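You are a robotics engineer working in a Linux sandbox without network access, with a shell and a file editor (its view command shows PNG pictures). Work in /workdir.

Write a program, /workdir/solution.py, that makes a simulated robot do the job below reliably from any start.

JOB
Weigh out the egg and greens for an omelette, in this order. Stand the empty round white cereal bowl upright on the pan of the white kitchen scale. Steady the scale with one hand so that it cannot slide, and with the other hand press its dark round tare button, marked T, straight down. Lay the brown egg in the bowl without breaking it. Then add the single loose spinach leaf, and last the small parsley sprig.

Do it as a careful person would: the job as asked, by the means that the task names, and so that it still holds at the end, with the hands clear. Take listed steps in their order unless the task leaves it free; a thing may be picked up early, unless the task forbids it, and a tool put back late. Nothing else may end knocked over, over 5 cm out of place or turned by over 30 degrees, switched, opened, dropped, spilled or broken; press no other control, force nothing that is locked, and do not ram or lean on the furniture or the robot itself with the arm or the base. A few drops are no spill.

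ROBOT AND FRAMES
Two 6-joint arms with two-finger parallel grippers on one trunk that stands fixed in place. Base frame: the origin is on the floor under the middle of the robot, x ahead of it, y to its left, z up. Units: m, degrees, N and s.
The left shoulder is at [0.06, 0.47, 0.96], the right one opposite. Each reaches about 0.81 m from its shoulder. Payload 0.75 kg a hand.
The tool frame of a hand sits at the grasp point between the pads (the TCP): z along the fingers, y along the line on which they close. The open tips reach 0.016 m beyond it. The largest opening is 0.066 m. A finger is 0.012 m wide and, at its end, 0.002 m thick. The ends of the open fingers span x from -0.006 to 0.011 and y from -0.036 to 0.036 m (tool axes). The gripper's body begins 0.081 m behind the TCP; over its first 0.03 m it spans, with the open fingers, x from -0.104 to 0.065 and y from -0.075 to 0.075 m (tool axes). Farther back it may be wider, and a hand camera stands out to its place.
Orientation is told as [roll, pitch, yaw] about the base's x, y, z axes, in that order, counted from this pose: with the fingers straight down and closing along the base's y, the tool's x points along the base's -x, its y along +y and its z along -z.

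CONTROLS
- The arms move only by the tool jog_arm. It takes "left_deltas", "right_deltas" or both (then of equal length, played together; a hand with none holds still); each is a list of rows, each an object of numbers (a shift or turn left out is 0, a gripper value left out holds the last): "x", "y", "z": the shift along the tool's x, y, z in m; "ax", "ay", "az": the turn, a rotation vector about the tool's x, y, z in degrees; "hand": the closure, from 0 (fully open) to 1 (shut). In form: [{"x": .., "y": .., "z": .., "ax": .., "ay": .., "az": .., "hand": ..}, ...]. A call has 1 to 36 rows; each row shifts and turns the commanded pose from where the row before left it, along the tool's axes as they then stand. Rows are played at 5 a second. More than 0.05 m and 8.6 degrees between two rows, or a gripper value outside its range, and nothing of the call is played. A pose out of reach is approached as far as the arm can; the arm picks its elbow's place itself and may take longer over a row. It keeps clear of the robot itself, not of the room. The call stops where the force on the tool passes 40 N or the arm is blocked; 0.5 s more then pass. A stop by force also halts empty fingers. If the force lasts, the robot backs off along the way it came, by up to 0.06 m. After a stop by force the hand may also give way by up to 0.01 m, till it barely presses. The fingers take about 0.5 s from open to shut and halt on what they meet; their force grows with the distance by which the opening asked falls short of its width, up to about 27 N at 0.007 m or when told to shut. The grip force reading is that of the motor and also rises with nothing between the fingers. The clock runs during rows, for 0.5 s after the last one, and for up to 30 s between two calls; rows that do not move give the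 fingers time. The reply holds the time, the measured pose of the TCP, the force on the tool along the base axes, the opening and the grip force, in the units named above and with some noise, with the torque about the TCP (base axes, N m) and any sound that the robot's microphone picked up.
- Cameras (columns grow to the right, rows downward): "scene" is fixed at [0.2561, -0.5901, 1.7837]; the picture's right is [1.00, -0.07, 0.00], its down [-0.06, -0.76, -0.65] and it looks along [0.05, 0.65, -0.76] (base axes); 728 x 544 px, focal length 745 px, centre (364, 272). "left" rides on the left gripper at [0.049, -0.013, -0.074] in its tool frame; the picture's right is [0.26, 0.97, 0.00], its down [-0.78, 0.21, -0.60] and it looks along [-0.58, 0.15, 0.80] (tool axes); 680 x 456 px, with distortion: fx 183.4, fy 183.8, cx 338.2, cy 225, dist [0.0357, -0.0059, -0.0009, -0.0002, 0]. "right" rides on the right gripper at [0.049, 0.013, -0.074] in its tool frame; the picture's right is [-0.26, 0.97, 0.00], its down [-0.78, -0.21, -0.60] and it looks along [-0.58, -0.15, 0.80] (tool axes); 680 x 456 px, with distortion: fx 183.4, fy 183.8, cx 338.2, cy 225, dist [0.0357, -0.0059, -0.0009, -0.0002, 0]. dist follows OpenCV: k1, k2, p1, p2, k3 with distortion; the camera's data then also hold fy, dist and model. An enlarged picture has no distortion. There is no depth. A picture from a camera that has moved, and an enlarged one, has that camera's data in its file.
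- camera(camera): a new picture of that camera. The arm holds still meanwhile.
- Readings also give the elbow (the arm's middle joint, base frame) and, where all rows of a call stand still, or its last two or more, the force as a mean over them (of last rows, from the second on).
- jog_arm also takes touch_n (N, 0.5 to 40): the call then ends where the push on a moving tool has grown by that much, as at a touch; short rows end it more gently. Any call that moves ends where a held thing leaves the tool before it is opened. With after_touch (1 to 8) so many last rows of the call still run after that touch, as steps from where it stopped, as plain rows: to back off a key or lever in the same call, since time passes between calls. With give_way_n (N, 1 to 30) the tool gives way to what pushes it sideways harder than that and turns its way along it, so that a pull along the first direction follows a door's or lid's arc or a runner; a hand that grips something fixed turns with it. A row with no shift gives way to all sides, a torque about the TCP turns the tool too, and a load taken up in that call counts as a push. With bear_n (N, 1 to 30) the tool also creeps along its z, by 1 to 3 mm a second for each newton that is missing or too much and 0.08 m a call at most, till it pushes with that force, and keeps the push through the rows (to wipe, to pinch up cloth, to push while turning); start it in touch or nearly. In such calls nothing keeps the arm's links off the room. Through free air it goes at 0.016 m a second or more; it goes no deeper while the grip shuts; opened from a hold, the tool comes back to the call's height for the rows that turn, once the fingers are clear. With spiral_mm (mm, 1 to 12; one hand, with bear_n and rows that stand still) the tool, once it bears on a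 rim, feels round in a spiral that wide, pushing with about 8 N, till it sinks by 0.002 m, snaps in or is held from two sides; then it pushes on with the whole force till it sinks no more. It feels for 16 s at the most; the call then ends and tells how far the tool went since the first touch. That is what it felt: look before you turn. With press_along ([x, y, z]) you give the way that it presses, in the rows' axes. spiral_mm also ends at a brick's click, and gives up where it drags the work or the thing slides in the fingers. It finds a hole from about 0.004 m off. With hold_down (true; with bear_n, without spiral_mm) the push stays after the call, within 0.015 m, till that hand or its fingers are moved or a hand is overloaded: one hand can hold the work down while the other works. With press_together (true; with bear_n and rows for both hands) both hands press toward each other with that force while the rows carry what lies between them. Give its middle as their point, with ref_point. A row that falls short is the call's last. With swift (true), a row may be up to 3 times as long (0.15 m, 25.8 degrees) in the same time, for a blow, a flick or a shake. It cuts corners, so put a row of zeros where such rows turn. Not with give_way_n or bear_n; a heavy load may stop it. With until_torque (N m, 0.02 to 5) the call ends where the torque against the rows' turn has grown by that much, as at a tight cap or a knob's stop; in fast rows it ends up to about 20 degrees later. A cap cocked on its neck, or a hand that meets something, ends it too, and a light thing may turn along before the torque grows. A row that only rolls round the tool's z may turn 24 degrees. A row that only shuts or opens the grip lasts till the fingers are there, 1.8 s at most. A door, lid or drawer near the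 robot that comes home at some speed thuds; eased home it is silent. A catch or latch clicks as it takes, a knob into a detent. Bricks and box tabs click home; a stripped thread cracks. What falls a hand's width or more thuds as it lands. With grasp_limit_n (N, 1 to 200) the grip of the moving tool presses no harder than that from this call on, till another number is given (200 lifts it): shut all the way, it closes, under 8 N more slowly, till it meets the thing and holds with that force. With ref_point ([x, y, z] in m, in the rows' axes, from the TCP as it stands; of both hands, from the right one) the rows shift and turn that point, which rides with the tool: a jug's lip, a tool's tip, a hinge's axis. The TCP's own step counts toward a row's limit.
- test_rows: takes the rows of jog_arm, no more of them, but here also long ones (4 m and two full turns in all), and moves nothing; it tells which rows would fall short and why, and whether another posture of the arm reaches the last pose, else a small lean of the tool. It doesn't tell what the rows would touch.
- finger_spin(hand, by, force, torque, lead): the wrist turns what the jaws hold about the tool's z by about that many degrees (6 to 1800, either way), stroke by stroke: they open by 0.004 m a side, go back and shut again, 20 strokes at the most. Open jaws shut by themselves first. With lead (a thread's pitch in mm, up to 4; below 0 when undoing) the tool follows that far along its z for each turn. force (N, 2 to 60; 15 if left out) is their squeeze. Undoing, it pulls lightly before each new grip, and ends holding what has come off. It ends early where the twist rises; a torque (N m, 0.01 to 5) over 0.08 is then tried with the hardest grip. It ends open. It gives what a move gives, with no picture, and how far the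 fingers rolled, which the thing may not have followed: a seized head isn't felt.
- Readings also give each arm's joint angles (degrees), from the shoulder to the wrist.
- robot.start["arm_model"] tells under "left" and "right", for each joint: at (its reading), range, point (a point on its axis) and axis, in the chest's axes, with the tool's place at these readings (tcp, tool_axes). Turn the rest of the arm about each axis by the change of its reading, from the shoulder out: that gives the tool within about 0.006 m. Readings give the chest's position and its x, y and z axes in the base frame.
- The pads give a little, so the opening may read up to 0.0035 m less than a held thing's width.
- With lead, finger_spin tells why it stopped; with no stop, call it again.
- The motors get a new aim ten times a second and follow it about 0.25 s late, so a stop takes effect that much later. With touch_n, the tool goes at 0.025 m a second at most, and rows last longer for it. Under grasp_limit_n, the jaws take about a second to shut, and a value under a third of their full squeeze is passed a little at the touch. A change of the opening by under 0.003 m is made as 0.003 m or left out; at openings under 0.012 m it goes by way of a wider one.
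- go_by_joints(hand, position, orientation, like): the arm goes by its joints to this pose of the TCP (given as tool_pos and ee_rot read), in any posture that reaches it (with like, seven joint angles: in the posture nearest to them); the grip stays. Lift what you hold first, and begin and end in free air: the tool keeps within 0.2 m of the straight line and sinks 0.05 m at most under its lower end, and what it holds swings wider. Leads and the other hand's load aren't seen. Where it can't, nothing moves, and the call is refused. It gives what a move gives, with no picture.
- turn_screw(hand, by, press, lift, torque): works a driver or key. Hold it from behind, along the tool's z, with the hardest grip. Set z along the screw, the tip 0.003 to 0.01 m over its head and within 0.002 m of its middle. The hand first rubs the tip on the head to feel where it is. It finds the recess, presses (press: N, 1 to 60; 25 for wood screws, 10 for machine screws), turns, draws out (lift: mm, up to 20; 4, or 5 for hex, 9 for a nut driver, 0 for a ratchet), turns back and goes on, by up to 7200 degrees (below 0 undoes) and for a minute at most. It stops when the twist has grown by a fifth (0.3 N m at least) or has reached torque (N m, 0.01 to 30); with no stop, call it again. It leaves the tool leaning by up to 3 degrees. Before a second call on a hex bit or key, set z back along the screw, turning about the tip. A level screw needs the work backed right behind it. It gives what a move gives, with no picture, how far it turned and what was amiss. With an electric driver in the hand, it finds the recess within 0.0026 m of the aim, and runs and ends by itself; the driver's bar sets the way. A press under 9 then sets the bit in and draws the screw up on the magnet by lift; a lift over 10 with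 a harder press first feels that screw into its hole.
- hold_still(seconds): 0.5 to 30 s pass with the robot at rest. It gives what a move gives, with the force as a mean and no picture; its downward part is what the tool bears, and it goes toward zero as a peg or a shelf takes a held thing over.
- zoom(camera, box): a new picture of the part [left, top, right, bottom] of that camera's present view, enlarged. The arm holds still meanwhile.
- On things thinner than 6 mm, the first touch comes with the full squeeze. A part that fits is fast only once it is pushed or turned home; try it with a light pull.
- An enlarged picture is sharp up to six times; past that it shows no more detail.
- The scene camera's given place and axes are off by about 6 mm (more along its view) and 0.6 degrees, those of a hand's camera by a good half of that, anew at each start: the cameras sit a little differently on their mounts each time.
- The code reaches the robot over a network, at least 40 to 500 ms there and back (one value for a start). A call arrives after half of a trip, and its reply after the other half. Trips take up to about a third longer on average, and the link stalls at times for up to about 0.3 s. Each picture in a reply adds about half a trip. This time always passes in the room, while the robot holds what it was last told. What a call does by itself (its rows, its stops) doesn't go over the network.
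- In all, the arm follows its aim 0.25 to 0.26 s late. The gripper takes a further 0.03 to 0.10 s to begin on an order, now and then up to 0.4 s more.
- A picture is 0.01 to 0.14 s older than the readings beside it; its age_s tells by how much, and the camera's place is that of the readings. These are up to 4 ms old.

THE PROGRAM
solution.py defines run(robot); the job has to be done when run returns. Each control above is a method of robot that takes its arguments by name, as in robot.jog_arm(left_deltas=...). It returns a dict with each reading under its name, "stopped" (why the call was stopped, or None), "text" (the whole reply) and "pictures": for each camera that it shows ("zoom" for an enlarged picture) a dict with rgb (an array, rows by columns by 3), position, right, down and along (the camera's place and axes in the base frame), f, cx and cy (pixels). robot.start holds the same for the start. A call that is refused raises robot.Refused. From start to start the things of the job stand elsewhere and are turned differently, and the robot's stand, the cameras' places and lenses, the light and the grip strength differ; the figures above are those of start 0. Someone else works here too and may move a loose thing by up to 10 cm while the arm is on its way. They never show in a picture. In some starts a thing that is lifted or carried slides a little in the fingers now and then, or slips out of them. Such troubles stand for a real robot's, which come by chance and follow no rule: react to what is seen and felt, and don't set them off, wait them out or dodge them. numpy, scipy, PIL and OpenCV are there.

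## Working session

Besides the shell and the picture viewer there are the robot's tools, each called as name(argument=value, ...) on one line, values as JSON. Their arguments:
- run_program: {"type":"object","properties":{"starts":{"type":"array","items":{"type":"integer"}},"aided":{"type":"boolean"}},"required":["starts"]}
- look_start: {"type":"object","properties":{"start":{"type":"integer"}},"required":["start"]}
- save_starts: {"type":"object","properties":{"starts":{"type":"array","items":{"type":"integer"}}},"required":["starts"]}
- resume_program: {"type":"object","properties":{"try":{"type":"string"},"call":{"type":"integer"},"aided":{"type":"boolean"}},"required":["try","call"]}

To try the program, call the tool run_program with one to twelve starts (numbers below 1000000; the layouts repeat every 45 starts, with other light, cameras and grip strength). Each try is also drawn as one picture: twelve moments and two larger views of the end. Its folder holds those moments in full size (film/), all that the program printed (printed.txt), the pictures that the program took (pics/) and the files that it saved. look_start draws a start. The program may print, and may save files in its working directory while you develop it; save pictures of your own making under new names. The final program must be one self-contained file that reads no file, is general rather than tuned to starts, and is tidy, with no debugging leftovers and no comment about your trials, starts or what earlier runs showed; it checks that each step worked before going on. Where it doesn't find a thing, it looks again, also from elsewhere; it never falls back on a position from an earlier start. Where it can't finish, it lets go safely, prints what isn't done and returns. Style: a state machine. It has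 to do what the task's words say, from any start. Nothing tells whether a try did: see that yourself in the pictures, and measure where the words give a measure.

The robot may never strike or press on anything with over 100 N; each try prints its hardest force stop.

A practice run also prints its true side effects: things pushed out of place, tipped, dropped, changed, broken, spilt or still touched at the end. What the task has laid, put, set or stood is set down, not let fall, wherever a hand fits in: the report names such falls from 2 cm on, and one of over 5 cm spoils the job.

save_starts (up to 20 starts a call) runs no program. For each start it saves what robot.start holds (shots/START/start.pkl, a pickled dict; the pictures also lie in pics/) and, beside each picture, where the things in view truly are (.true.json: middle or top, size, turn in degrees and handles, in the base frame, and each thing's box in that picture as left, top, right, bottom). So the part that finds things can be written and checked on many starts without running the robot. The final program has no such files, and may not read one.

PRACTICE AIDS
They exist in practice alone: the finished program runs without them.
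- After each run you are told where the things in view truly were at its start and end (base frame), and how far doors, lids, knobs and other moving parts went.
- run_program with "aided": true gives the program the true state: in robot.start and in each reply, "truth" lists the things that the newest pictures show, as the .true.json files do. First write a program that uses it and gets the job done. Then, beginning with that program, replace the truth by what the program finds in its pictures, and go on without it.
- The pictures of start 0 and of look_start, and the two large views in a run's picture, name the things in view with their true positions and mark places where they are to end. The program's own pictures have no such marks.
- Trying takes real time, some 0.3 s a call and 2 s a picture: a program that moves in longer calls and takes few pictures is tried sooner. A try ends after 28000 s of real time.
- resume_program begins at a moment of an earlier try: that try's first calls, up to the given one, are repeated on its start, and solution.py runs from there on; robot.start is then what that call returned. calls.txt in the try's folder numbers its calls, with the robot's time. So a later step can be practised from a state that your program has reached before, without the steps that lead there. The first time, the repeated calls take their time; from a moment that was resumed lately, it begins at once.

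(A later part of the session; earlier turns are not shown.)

```bash
cd /workdir && wc -l src/*.py && cat src/00_head.py && cat src/40_job.py
```

```text
  151 src/00_head.py
   46 src/05_dev.py
  489 src/10_vision.py
  322 src/20_arm.py
  426 src/30_plan.py
  582 src/40_job.py
 2016 total
"""Weigh out an egg, a spinach leaf and a parsley sprig in a tared bowl.

The scene camera finds the things. Each arm is calibrated against the scale with its own camera,
which then guides every grasp. A state machine works through the steps and checks each of them.
Lengths are in metres and angles in radians unless a name says otherwise.
"""
from dataclasses import dataclass, replace
from enum import Enum, auto
from functools import lru_cache, partial
from itertools import chain, product

import cv2
import numpy as np
from scipy import ndimage
from scipy.optimize import least_squares
from scipy.spatial import ConvexHull
from scipy.spatial.distance import cdist
from scipy.spatial.transform import Rotation

# ---------------------------------------------------------------- the things

COUNTER = 0.900
WORK_AREA = np.array([[0.17, -0.52], [0.74, 0.56]])

SCALE_TOP = COUNTER + 0.018
SCALE_HALF = np.array([0.110, 0.085])
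SCALE_SLAB = 0.0058
# Places on the scale's face: u runs from its middle toward the display, v toward the button's side.
PAN = np.array([-0.018, 0.0])
PAN_HALF = np.array([0.070, 0.073])
BUTTON = np.array([0.0865, 0.055])
BUTTON_RADIUS = 0.009
BUTTON_TOP = SCALE_TOP + 0.003
DISPLAY = np.array([0.087, 0.0])
DISPLAY_HALF = np.array([0.012, 0.030])

BOWL_HEIGHT = 0.068
RIM_RADIUS = 0.074
FOOT_RADIUS = 0.030
BOWL_FLOOR = 0.008
# The middle of the bowl's wall as radius and height above the foot, from the floor to the rim.
BOWL_WALL = np.array([[0.0, 0.0045], [0.030, 0.0045], [0.039, 0.010], [0.050, 0.019], [0.060, 0.0295],
                      [0.066, 0.040], [0.070, 0.052], [0.073, 0.065]])
WALL_HALF = 0.0035


@dataclass(frozen=True)
class Food:
    name: str
    middle: float        # height of its middle over what it lies on
    half_height: float
    heaped: float        # how high over the bowl's floor it comes to lie on what is there before it
    area: float          # as seen from above
    bite: float          # how far the fingertips reach past its middle
    squeeze: float       # N
    turn_cost: float     # of gripping it a radian off square
    lean_cost: float     # of the fingers leaning by a radian
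    tilt_cost: float     # of one fingertip standing a radian higher than the other
    grips: tuple         # where along its longer side it may be taken


EGG = Food("egg", 0.020, 0.021, 0.0, 0.00178, 0.012, 8.0, 1.6, 4.0, 12.0, (0.0,))
SPINACH = Food("spinach leaf", 0.005, 0.004, 0.016, 0.00165, 0.003, 2.5, 12.0, 45.0, 200.0, (0.0,))
PARSLEY = Food("parsley sprig", 0.019, 0.015, 0.024, 0.00190, 0.013, 4.5, 4.0, 4.0, 15.0,
               (-0.024, -0.016, -0.008, 0.0, 0.008, 0.016, 0.024))
FOODS = (EGG, SPINACH, PARSLEY)

# ---------------------------------------------------------------- the robot

SHOULDERS = {"left": np.array([0.06, 0.47, 0.96]), "right": np.array([0.06, -0.47, 0.96])}
SHOULDER, ELBOW, PITCH = 1, 2, 4
UPPER_ARM = np.array([0.06, 0.0, 0.30])
FOREARM = 0.30
HAND = 0.20
TIP = 0.016
TIP_MIDDLE = 0.0025
TIP_HALF_WIDTH = 0.006
FULL_OPENING = 0.066
FULL_SQUEEZE = 200.0
CAMERA = np.array([0.049, 0.0, -0.074])
FINGERS_DOWN = np.diag([-1.0, 1.0, -1.0])

# ---------------------------------------------------------------- geometry

UP = np.array([0.0, 0.0, 1.0])


def rot_x(angle):
    c, s = np.cos(angle), np.sin(angle)
    return np.array([[1.0, 0.0, 0.0], [0.0, c, -s], [0.0, s, c]])


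def rot_y(angle):
    c, s = np.cos(angle), np.sin(angle)
    return np.array([[c, 0.0, s], [0.0, 1.0, 0.0], [-s, 0.0, c]])


def rot_z(angle):
    c, s = np.cos(angle), np.sin(angle)
    return np.array([[c, -s, 0.0], [s, c, 0.0], [0.0, 0.0, 1.0]])


def turn(vector):
    return Rotation.from_rotvec(vector).as_matrix()


def turn_of(matrix):
    return Rotation.from_matrix(matrix).as_rotvec()


def heading(angle):
    return np.stack([np.cos(angle), np.sin(angle)], -1)


def bearing(vector):
    return np.arctan2(vector[1], vector[0])


def wrap(angle):
    return (angle + np.pi) % (2 * np.pi) - np.pi


def at(xy, z):
    """The point or points xy at height z."""
    xy = np.asarray(xy, float)[..., :2]
    return np.concatenate([xy, np.broadcast_to(z, xy.shape[:-1])[..., None]], -1)


def norm(vector):
    return np.linalg.norm(vector, axis=-1)


def degrees(low, high, step):
    """Angles from low to high degrees, in radians."""
    return np.radians(np.arange(low, high + step / 2, step))


def rings(*radii, count=8):
    """The origin and points on circles about it."""
    spokes = heading(np.arange(count) * 2 * np.pi / count)
    return np.vstack([np.zeros((1, 2))] + [radius * spokes for radius in radii])


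def closure(opening):
    return float(np.clip(1 - opening / FULL_OPENING, 0, 1))


class Setback(Exception):
    """A step did not go as planned."""


# ---------------------------------------------------------------- the job

class State(Enum):
    SURVEY = auto()
    CALIBRATE = auto()
    NEXT = auto()
    SHOVE = auto()
    LOOK = auto()
    PICK = auto()
    PLACE = auto()
    TARE = auto()
    RECOVER = auto()
    LEAVE = auto()
    END = auto()


READY, BOWL, TARE = "ready", "bowl", "tare"
STEPS = {READY: "getting the scale within reach", BOWL: "standing the bowl on the scale", TARE: "taring the scale",
         EGG: "laying the egg in the bowl", SPINACH: "adding the spinach leaf", PARSLEY: "adding the parsley sprig"}
HOVER = 0.075
MOST_TRIES = 12
BEARABLE_TARE_COST = 21.0
ZERO_TEXT_LENGTH = 0.033
# How far a hand's command goes on past what it touches: the soft joints make about 1 N of each millimetre.
TOUCH_PUSH = 0.009
HARDEST_PUSH = 0.022
STEADY_FORCE = 14.0


@dataclass
class Hold:
    grasp: Choice       # its detail is the opening at which the fingers came to rest
    load: np.ndarray    # the held thing as balls in tool axes

    def middle(self, pose):
        return pose.carry(np.average(self.load[:, :3], 0, self.load[:, 3] ** 2))


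class Job:
    def __init__(self, robot):
        self.robot = robot
        self.arms = Arm(robot, "left"), Arm(robot, "right")
        self.scale = self.origin = self.bowl = self.hull = None
        self.foods = {}
        self.done, self.step = set(), READY
        self.tries = dict.fromkeys(STEPS, 0)
        self.active = self.hold = self.missed = None
        self.steady_costs = STEADY_COSTS.copy()

    def run(self):
        handlers = {State.SURVEY: self.survey, State.CALIBRATE: self.calibrate, State.NEXT: self.next_step,
                    State.SHOVE: self.shove, State.LOOK: self.look, State.PICK: self.pick, State.PLACE: self.place,
                    State.TARE: self.tare, State.RECOVER: self.recover, State.LEAVE: self.leave}
        state = State.SURVEY
        while state is not State.END:
            trace("=====", state.name, dev_watch(getattr(self.step, "name", "cereal bowl")))
            try:
                state = handlers[state]()
            except (Setback, self.robot.Refused) as setback:
                print(f"While {STEPS[self.step]}: {setback}.")
                trace("SETBACK", setback)
                self.tries[self.step] += 1
                state = State.RECOVER if self.tries[self.step] < MOST_TRIES else State.LEAVE
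        missing = [text for step, text in STEPS.items() if step not in self.done]
        print("Not done: " + "; ".join(missing) + "." if missing else "All done.")

    # ---- what is known

    def other(self, arm):
        return self.arms[arm is self.arms[0]]

    def calibrated(self):
        return all(len(arm.sightings) >= 2 for arm in self.arms)

    def room(self, without=None):
        balls = [seen.balls for food, seen in self.foods.items() if food is not without]
        return Room(self.scale, None if without == BOWL else self.bowl, np.vstack(balls + [np.zeros((0, 4))]))

    def floor_at(self, xy):
        return SCALE_TOP if np.all(np.abs(self.scale.local(xy)) < SCALE_HALF) else COUNTER

    def floor_in_bowl(self, food):
        return self.bowl[2] + BOWL_FLOOR + food.heaped

    def bowl_on_pan(self):
        return self.bowl is not None and norm(self.scale.local(self.bowl) - PAN) < 0.038

    def in_bowl(self, food):
        return food in self.foods and self.foods[food].floor not in (COUNTER, SCALE_TOP)

    def spot_scale(self, view, area, slack=0.006):
        """Tell whether the view shows the scale; note its place if that differs by more than the view may err."""
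        found = find_scale(view, area, self.bowl, self.scale)
        trace("scale", found)
        fixed = norm(view.position - self.robot.start["pictures"]["scene"]["position"]) < 0.01
        least, error = (0.5, slack) if fixed else (0.4, slack + 0.016)
        if not found or found[1] < least:
            return False
        if self.scale is None or norm(found[0].place(BUTTON) - self.scale.place(BUTTON)) > error:
            self.scale = found[0]
        return True

    def spot_bowl(self, view, area):
        """Note the bowl's place if the view shows it; tell whether it does."""
        finds = [(find_bowl(view, area, floor), floor) for floor in (COUNTER, SCALE_TOP)]
        finds = [(found[1], at(found[0], floor)) for found, floor in finds if found and self.floor_at(found[0]) == floor]
        strength, foot = max(finds, key=lambda find: find[0], default=(0.0, None))
        trace("bowl", finds)
        if strength > 0.35:
            self.bowl = foot
        return strength > 0.35

    def spot_food(self, view, food, area):
        """Note the food's place if the view shows it; tell whether it does."""
        step = max(0.0007, np.max(area[1] - area[0]) / 900)
        expected = self.foods[food].floor if food in self.foods else COUNTER
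        seen = find_food(view, food, area, expected, step)
        if seen:
            point = at(seen.xy, expected + food.middle)
            floor = self.floor_at(view.slide(point, SCALE_TOP + food.middle))
            if self.bowl is not None and norm(view.slide(point, self.bowl[2] + BOWL_HEIGHT)[:2] - self.bowl[:2]) < RIM_RADIUS:
                floor = self.floor_in_bowl(food)
            if floor != expected:
                seen = find_food(view, food, around(view.slide(point, floor + food.middle), 0.07), floor, 0.0007)
        trace("food", food.name, seen and (seen.xy, round(np.degrees(seen.angle)), round(seen.length, 3), round(seen.width, 3), seen.whole, seen.floor))
        if seen:
            self.foods[food] = seen
        return seen is not None

    def spot(self, view, thing, area):
        return self.spot_bowl(view, area) if thing == BOWL else self.spot_food(view, thing, area)

    def where(self, thing):
        if thing == BOWL:
            return None if self.bowl is None else self.bowl + 0.05 * UP
        return at(self.foods[thing].xy, self.foods[thing].floor) if thing in self.foods else None

    def glance(self, area):
        """The scene camera's view of the area, wherever the arms are."""
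        lens = View(self.robot.start["pictures"]["scene"])
        box = lens.box(at(list(product(*area.T)), SCALE_TOP))
        view = View(self.robot.zoom(camera="scene", box=box)["pictures"]["zoom"])
        trace("  look scene", dev_keep(view))
        return view

    def scene_view(self, area=WORK_AREA):
        self.send_home(*self.arms)
        return self.glance(area)

    def scale_moved(self, arm):
        """Whether the scene camera, or else the hand's, shows that the scale has been moved; if so, note where to."""
        scale, area = self.scale, around(self.scale.place(BUTTON), 0.13)
        if not self.spot_scale(self.glance(around(scale.xy, 0.24)), area):
            self.spot_scale(arm.look(scale.xy, 0.24), area)
        return self.scale is not scale

    # ---- moving

    def move(self, arm, joints, opening=None):
        if self.scale is None:
            arm.glide(joints, 0.028)
        elif self.hold and self.hold.grasp.arm is arm:
            travel(arm, joints, self.room(self.step), self.hold.load, step=0.018)
        else:
            travel(arm, joints, self.room(), opening=opening)

    def send_home(self, *arms):
        for arm in arms:
            if norm(arm.joints - arm.home) > np.radians(8):
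                self.move(arm, arm.home)

    def bring(self, arm, joints, opening=None):
        """Take the arm, with what it holds, to the joint position while the other one keeps away."""
        self.send_home(self.other(arm))
        self.active = arm
        self.move(arm, joints, opening)

    def view_from_above(self, arm, target, distance, reach, **stance):
        self.bring(arm, arm.viewpoint(target, distance, **stance), FULL_OPENING)
        return arm.look(target, reach, target[2])

    def nearest(self, xy):
        return min(self.arms, key=lambda arm: arm.distance(xy) - 0.08 * (arm is self.active))

    # ---- states

    def survey(self):
        """Find the scale, and with it whatever else is in view."""
        scale = self.scale
        views = chain([View(self.robot.start["pictures"]["scene"])], self.wide_views()) if scale is None else [self.scene_view()]
        for view in views:
            if self.spot_scale(view, WORK_AREA):
                break
        if self.scale is None:
            self.tries[self.step] += 2
            raise Setback("the scale is not in sight")
        if scale is not None and self.scale is not scale:
            for arm in self.arms:
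                arm.forget()
            raise Setback("the scale has been moved")
        for thing in (BOWL, *FOODS):
            self.spot(view, thing, WORK_AREA)
        # The counter is convex, so it holds everything between the things that lie on it.
        covered = [self.scale.corners()[:, :2]] + [seen.outline for seen in self.foods.values()]
        if self.bowl is not None:
            covered.append(self.bowl[:2] + rings(FOOT_RADIUS))
        self.hull = ConvexHull(np.vstack(covered))
        return State.NEXT if self.calibrated() else State.CALIBRATE

    def calibrate(self):
        """Let each hand look at the scale until two looks agree on how its readings are off."""
        looks = ((0.36, 24, 0), (0.27, 0, 0), (0.31, 10, 20), (0.31, 10, -20), (0.40, 15, 0), (0.42, 24, 15))
        for arm in self.arms[::-1]:
            for distance, lean, swerve in looks:
                if len(arm.sightings) >= 2:
                    break
                if arm.mount is None and not arm.sightings:
                    arm.measure_mount()
                target = at(self.scale.place(0.35 * BUTTON), SCALE_TOP)
                self.bring(arm, arm.viewpoint(target, distance, np.radians(lean), np.radians(swerve)), FULL_OPENING)
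                if arm.mount is None:
                    arm.measure_mount()
                arm.calibrate(self.scale, self.bowl)
            if len(arm.sightings) < 2:
                arm.forget()
                raise Setback(f"the {arm.side} hand did not see the scale where it was expected")
< truncated lines 386-440 >
...ws_of(thing):
            if self.bowl_on_pan():
                self.spot_scale(view, around(self.scale.place(BUTTON), 0.10))
                if thing != BOWL and np.all(view.shows(self.bowl, 40)):
                    self.spot_bowl(view, around(self.bowl, 0.03))
            if self.spot(view, thing, area):
                break
        else:
            self.tries[thing] += 2
            raise Setback("it is not in sight")
        if not (self.bowl_on_pan() if thing == BOWL else self.in_bowl(thing)):
            return State.PICK
        if thing is SPINACH:
            # The leaf may have pushed the egg aside, or it may cover it.
            egg = find_food(view, EGG, around(self.bowl, 0.09), self.floor_in_bowl(EGG))
            trace("egg again", egg and (egg.xy, egg.whole))
            if egg and egg.whole:
                self.foods[EGG] = egg
        self.done.add(thing)
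        return State.NEXT

    def plan_grasp(self, arm):
        if self.step == BOWL:
            return plan_rim(arm, self.room(), self.bowl[None], np.zeros(1), RIM_LEAN)
        # A grip that has failed is tried again with the hand tipped a little to either side.
        bias = np.radians(2.5) * (0, 0, 1, -1)[self.tries[self.step] % 4]
        return plan_food_grasp(arm, self.room(self.step), self.step, self.foods[self.step], bias)

    def load_of(self, grasp):
        if self.step == BOWL:
            level = rim_pose(grasp.arm, np.zeros(3), 0.0, RIM_LEAN + RIM_SAG)
            return in_hand(level, bowl_balls(np.zeros(3)))
        return in_hand(grasp.pose, self.foods[self.step].balls)

    def plan_delivery(self, grasp):
        """Where the arm sets down what it takes with the grasp: at its goal, or for the other arm."""
        thing, giver, taker, room = self.step, grasp.arm, self.other(grasp.arm), self.room(self.step)

        def to_goal(arm):
            if thing == BOWL:
                return plan_bowl_on_pan(arm, self.arms, room, self.foods.values())
            return plan_release(arm, room, thing, self.load_of(grasp), min(grasp.detail + 0.010, FULL_OPENING))

        direct = to_goal(giver)
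        if direct.cost < RELAY_COST:
            return direct
        onward = to_goal(taker).cost + RELAY_COST
        if onward >= min(direct.cost, WORST_COST):
            return direct
        if thing == BOWL:
            relay = plan_bowl_relay(giver, taker, room, self.hull)
        else:
            relay = plan_food_relay(grasp, taker, room, thing, self.foods[thing], self.hull)
        return cheapest([direct, replace(relay, cost=relay.cost + onward)])

    def pick(self):
        """Take the thing with the arm that has the easier way, looking again from just above it."""
        thing = self.step
        grasps = [grasp for grasp in map(self.plan_grasp, self.arms) if grasp]
        grasp = cheapest([replace(grasp, cost=grasp.cost + self.plan_delivery(grasp).cost) for grasp in grasps])
        trace("grasp", dev_say(grasp))
        if not grasp:
            raise Setback("no arm reaches both it and its place")
        arm = grasp.arm
        for _ in range(4):
            self.bring(arm, arm.over(grasp.pose, HOVER), FULL_OPENING)
            place, before = self.where(thing), self.foods.get(thing)
            if not self.spot_from_close_by(arm):
                self.miss(place)
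            seen = self.foods.get(thing)
            if seen and norm(seen.xy - before.xy) < 0.008 and len(before.balls) > len(seen.balls):
                # From close by a finger may hide the stalk.
                self.foods[thing] = replace(seen, balls=before.moved(seen.xy, 0.0, seen.floor).balls)
            hovered, grasp = grasp, self.plan_grasp(arm)
            trace("grasp", dev_say(grasp))
            if not grasp:
                self.tries[thing] += 1
                return State.PICK if self.tries[thing] < MOST_TRIES else State.LEAVE
            if norm(self.where(thing) - place) < 0.015 and hovered.pose.gap(grasp.pose)[1] < 0.4 and (not seen or seen.whole):
                break
        self.close_on(grasp)
        if thing == BOWL and abs(arm.opening - self.hold.grasp.detail) > 0.0025:
            # Held by its lip alone, the bowl would hang low and swing about.
            self.set_down(grasp.pose, grasp.opening)
            self.hold = None
            raise Setback("it slid in the fingers and was set back")
        return State.PLACE

    def spot_from_close_by(self, arm):
        place = self.where(self.step)
        return self.spot(arm.look(place, 0.14 if self.step == BOWL else 0.09, place[2]), self.step, around(place, 0.09))

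    def miss(self, place):
        """Take it that the thing has left the place, unless it was missed there before and then found there again."""
        missed, self.missed = self.missed, place
        if missed is None or norm(place - missed) > 0.015:
            raise Setback("it is no longer where it was")

    def close_on(self, grasp):
        thing, arm = self.step, grasp.arm
        arm.glide(arm.over(grasp.pose, 0.045), opening=grasp.opening)
        place, known = self.where(thing), (self.bowl, dict(self.foods))
        if not (self.spot_from_close_by(arm) and norm(self.where(thing) - place) < 0.015):
            self.miss(place)
        trace("still there", (self.where(thing) - place) * 1000)
        self.bowl, self.foods = known
        arm.descend(grasp.pose, (0.032, 0.021, 0.010))
        if thing is SPINACH:
            # The leaf is so flat that the fingertips must slide over what it lies on.
            if not arm.lower(grasp.pose.point[2] - 0.025, 0.006):
                raise Setback("the fingertips found nothing under the leaf")
            trace("at grasp", (arm.pose.point - grasp.pose.point) * 1000)
            arm.scrape_shut(thing.squeeze)
        else:
            arm.descend(grasp.pose, (0.0,))
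            trace("at grasp", (arm.pose.point - grasp.pose.point) * 1000)
            arm.grip(FULL_SQUEEZE if thing == BOWL else thing.squeeze)
        low, high = (0.003, 0.02) if thing == BOWL else (grasp.detail - 0.02, grasp.opening - 0.005)
        if not low < arm.opening < high:
            raise Setback("the fingers did not get hold of it")
        self.hold = Hold(replace(grasp, detail=arm.opening), self.load_of(grasp))
        arm.rise(0.035, 0.008)

    def holding(self):
        return self.hold is not None and self.hold.grasp.arm.opening > 0.002

    def check_hold(self):
        if not self.holding():
            raise Setback("it slipped from the fingers")

    def bowl_moved(self, arm):
        """Look at the bowl from above it; note its place and tell whether that has changed much."""
        bowl, area = self.bowl, around(self.bowl, 0.11)
        if not (self.spot_bowl(arm.look(bowl, 0.16, bowl[2] + BOWL_HEIGHT), area)
                or self.spot_bowl(self.glance(around(bowl, 0.24)), area)):
            raise Setback("the bowl is not in sight")
        return norm(self.bowl - bowl) > 0.012

    def place(self):
        """Carry the held thing to its place, look at that place once more and set the thing down."""
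        thing, arm = self.step, self.hold.grasp.arm
        if thing == BOWL:
            self.scale_moved(arm)
        for _ in range(3):
            self.check_hold()
            goal, bowl = self.plan_delivery(self.hold.grasp), self.bowl
            trace("goal", dev_say(goal))
            if not goal:
                raise Setback("its place is out of reach")
            into_bowl = thing != BOWL and not isinstance(goal.detail, Sighting)
            self.bring(arm, arm.over(goal.pose, 0.085 if into_bowl else 0.035))
            if not (self.bowl_moved(arm) if into_bowl else self.scale_moved(arm)):
                break
            if into_bowl:
                self.scale_moved(arm)
        else:
            raise Setback("its place does not stay put")
        self.check_hold()
        # The parsley is let go just over the leaf, which may stand on edge.
        spare = 0.006 * (into_bowl and thing is PARSLEY)
        self.set_down(goal.pose.shifted(self.bowl - bowl + spare * UP), goal.opening)
        if thing == BOWL:
            self.bowl = goal.detail
        elif into_bowl:
            self.foods[thing] = self.foods[thing].moved(self.hold.middle(arm.pose)[:2], 0.0, self.floor_in_bowl(thing))
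        else:
            self.foods[thing] = goal.detail
        self.hold = None
        self.tries[thing] += 1
        if thing is PARSLEY:
            # Its tufts may catch between the fingers.
            arm.rise(0.018)
            arm.set_opening(min(goal.opening + 0.016, FULL_OPENING))
        arm.rise(goal.pose.point[2] + (0.09 if into_bowl else HOVER) - arm.pose.point[2])
        return State.LOOK if self.tries[thing] <= MOST_TRIES else State.LEAVE

    def set_down(self, pose, opening):
        arm = self.hold.grasp.arm
        try:
            arm.glide(arm.over(pose, 0.022), 0.012)
            arm.glide(arm.over(pose, 0.010), 0.008)
            arm.lower(pose.point[2] - {BOWL: 0.02, EGG: 0.012}.get(self.step, 0.0), 0.005)
        except Setback:
            # Greens that come to rest on something are pushed out of the light grip, and are down already.
            if self.step in (BOWL, EGG) or arm.pose.point[2] > pose.point[2] + 0.025:
                raise
        trace("landed", arm.push, (arm.pose.point - pose.point) * 1000)
        arm.set_opening(opening)

    def tare(self):
        """Hold the scale down by its casing with one hand and press the button with the other."""
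        press = plan_tare(self.arms, self.room(), self.steady_costs)
        trace("tare", dev_say(press), press and dev_say(press.detail))
        if not press:
            self.tries[TARE] += 3
            raise Setback("the hands do not reach the button and the casing together")
        steady, presser, holder = press.detail, press.arm, press.detail.arm
        # Should this fail, another place on the casing is tried next.
        self.steady_costs[steady.detail] += 2.0
        self.steady(steady)
        clicked = self.press(press, self.room().also(arm_balls(holder, holder.pose)))
        holder.rise(0.09)
        travel(presser, presser.home, self.room().also(arm_balls(holder, holder.pose)))
        if not clicked:
            raise Setback("the button did not click")
        lengths = (text_length(view, self.scale) for view in self.display_views())
        if next(filter(None, lengths), 0.0) > ZERO_TEXT_LENGTH:
            raise Setback("the scale does not show zero")
        self.done.add(TARE)
        return State.NEXT

    def steady(self, touch):
        arm, height = touch.arm, touch.pose.point[2]
        self.bring(arm, arm.over(touch.pose, 0.05), 0.0)
        if self.scale_moved(arm):
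            self.done.discard(BOWL)
            raise Setback("the scale has been moved")
        arm.descend(touch.pose, (0.025, 0.010))
        met = arm.lower(height - 0.025, TOUCH_PUSH)
        while met and arm.borne < STEADY_FORCE and arm.push < HARDEST_PUSH - 0.004:
            met = arm.lower(height - 0.04, arm.push + 0.002, 0.003)
        trace("steady", (arm.pose.point - touch.pose.point) * 1000)
        if not (met and -0.011 < arm.pose.point[2] - height < 0.009):
            raise Setback("the steadying hand did not come to rest on the scale")

    def press(self, touch, room):
        """Press the button home and let it go; tell whether it clicked."""
        arm, pose, expected = touch.arm, touch.pose, self.scale.place(BUTTON)
        travel(arm, arm.over(pose, 0.06), room, opening=FULL_OPENING / 2)
        button = find_button(arm.look(expected, 0.06), self.scale)
        trace("button", None if button is None else (button - expected) * 1000)
        if button is not None:
            pose = pose.shifted(at(button - expected, 0.0))
        clicks = arm.clicks
        arm.glide(arm.over(pose, 0.04), opening=0.0)
        arm.descend(pose, (0.022, 0.008))
        while arm.clicks == clicks and arm.push < HARDEST_PUSH and arm.pose.point[2] > pose.point[2] - 0.014:
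            arm.nudge(-0.003)
        arm.nudge(-0.004)
        arm.lower(pose.point[2] - 0.02, TOUCH_PUSH)
        trace("pressed", arm.clicks > clicks, arm.push, (arm.pose.point - pose.point) * 1000)
        arm.rise(0.08)
        return arm.clicks > clicks

    def display_views(self):
        """Views in which the bowl does not hide the scale's display."""
        corners = at(self.scale.place(DISPLAY + DISPLAY_HALF * list(product((-1, 1), repeat=2))), SCALE_TOP)
        middle = corners.mean(0)
        if not np.any(behind_bowl(View(self.robot.start["pictures"]["scene"]).position, corners, self.bowl)):
            yield self.scene_view(around(middle, 0.06))
        for arm in sorted(self.arms, key=lambda arm: arm.distance(middle)):
            for distance, swerve in product((0.24, 0.32), degrees(-40, 40, 20)[[2, 1, 3, 0, 4]]):
                joints = arm.viewpoint(middle, distance, swerve=swerve)
                if not np.any(behind_bowl(arm.pose_at(joints).carry(CAMERA), corners, self.bowl)):
                    yield self.view_from_above(arm, middle, distance, 0.07, swerve=swerve)
                    break

    def recover(self):
        """Get the hands free after a setback, and go on from what is then the case."""
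        if self.hold:
            self.hold.grasp.arm.rise(0.02)
            self.hold.grasp.arm.settle()
        if self.holding():
            return State.PLACE
        self.free_hands()
        return State.NEXT if self.calibrated() else State.SURVEY

    def free_hands(self):
        if self.hold:
            # What has slipped from the fingers is looked for under them first.
            arm, xy = self.hold.grasp.arm, self.hold.middle(self.hold.grasp.arm.pose)[:2]
            if self.step == BOWL:
                self.bowl = at(xy, self.floor_at(xy))
            else:
                self.foods[self.step] = self.foods[self.step].moved(xy, 0.0, self.floor_at(xy))
            self.hold = None
            arm.set_opening(min(arm.opening + 0.02, FULL_OPENING))
        for arm in self.arms:
            if arm.pose.point[2] < 1.0:
                arm.rise(1.01 - arm.pose.point[2])
        if self.step == TARE:
            for arm in self.arms:
                travel(arm, arm.home, self.room().also(arm_balls(self.other(arm), self.other(arm).pose)))

    def leave(self):
        """Put back what is still held and take the hands away."""
        for _ in range(MOST_TRIES):
            try:
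                if self.holding():
                    grasp = self.hold.grasp
                    self.bring(grasp.arm, grasp.arm.over(grasp.pose, 0.035))
                    self.set_down(grasp.pose, grasp.opening)
                self.free_hands()
                self.send_home(*self.arms)
                break
            except (Setback, self.robot.Refused) as setback:
                print(f"While taking the hands away: {setback}.")
        return State.END


def run(robot):
    Job(robot).run()
```

```bash
cd /workdir && sed -n 228,296p src/40_job.py
```

```text
    def next_step(self):
        if not self.bowl_on_pan():
            self.done.discard(BOWL)
        for self.step in STEPS:
            if self.step not in self.done:
                return {READY: State.SHOVE, TARE: State.TARE}.get(self.step, State.LOOK)
        return State.LEAVE

    def shove(self):
        """If the hands could hardly tare the scale where it stands, slide it a little way."""
        self.origin = self.origin or self.scale
        cost = taring_cost(self.arms, self.room(), self.foods.values())
        push = cost > BEARABLE_TARE_COST and plan_shove(self.arms, self.room(), self.foods.values(), self.origin)
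        trace("taring cost", cost, leeway_used(self.scale, self.origin), dev_watch("kitchen scale"))
        if not push or push.cost > cost or self.tries[READY] > MOST_TRIES / 2:
            self.done.add(READY)
            return State.NEXT
        arm, stride = push.arm, 0.005 * push.detail / norm(push.detail)
        self.tries[READY] += 1
        self.bring(arm, arm.over(push.pose, 0.06), 0.0)
        if self.scale_moved(arm):
            raise Setback("the scale has been moved")
        arm.descend(push.pose, (0.03, 0.012, 0.0))
        for count in range(3, int(norm(push.detail) / norm(stride)) + 4):
            arm.glide(arm.joints_for(push.pose.shifted(count * stride)), 0.006)
            seen = self.spot_scale(self.glance(around(self.scale.xy, 0.24)), around(self.scale.place(BUTTON), 0.13), 0.0)
            trace("leeway", leeway_used(self.scale, self.origin))
            if not seen or leeway_used(self.scale, self.origin) > 0.96:
                break
        arm.glide(arm.joints_for(arm.pose.shifted(-3 * stride)), 0.006)
        arm.rise(0.09)
        self.spot_scale(self.scene_view(), WORK_AREA, 0.0)
        return State.SHOVE

    def wide_views(self):
        yield self.scene_view()
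        for arm, y in product(self.arms, (0.0, 0.25)):
            yield self.view_from_above(arm, np.array([0.44, np.sign(arm.shoulder[1]) * y, COUNTER]), 0.38, 0.3)

    def views_of(self, thing):
        """Views that may show the thing and the areas to search in them, the likeliest first."""
        place = self.where(thing)
        if place is not None:
            arm = self.nearest(place)
            yield self.view_from_above(arm, place, 0.23, 0.15), around(place, 0.13)
            yield self.view_from_above(arm, place, 0.34, 0.24), around(place, 0.22)
        for view in self.wide_views():
            yield view, WORK_AREA

    def look(self):
        """Find the thing of the present step, and see whether it is where it belongs."""
        thing = self.step
        for view, area in self.views_of(thing):
            if self.bowl_on_pan():
                self.spot_scale(view, around(self.scale.place(BUTTON), 0.10))
                if thing != BOWL and np.all(view.shows(self.bowl, 40)):
                    self.spot_bowl(view, around(self.bowl, 0.03))
            if self.spot(view, thing, area):
                break
        else:
            self.tries[thing] += 2
            raise Setback("it is not in sight")
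        if not (self.bowl_on_pan() if thing == BOWL else self.in_bowl(thing)):
            return State.PICK
        if thing is SPINACH:
            # The leaf may have pushed the egg aside, or it may cover it.
            egg = find_food(view, EGG, around(self.bowl, 0.09), self.floor_in_bowl(EGG))
            trace("egg again", egg and (egg.xy, egg.whole))
```

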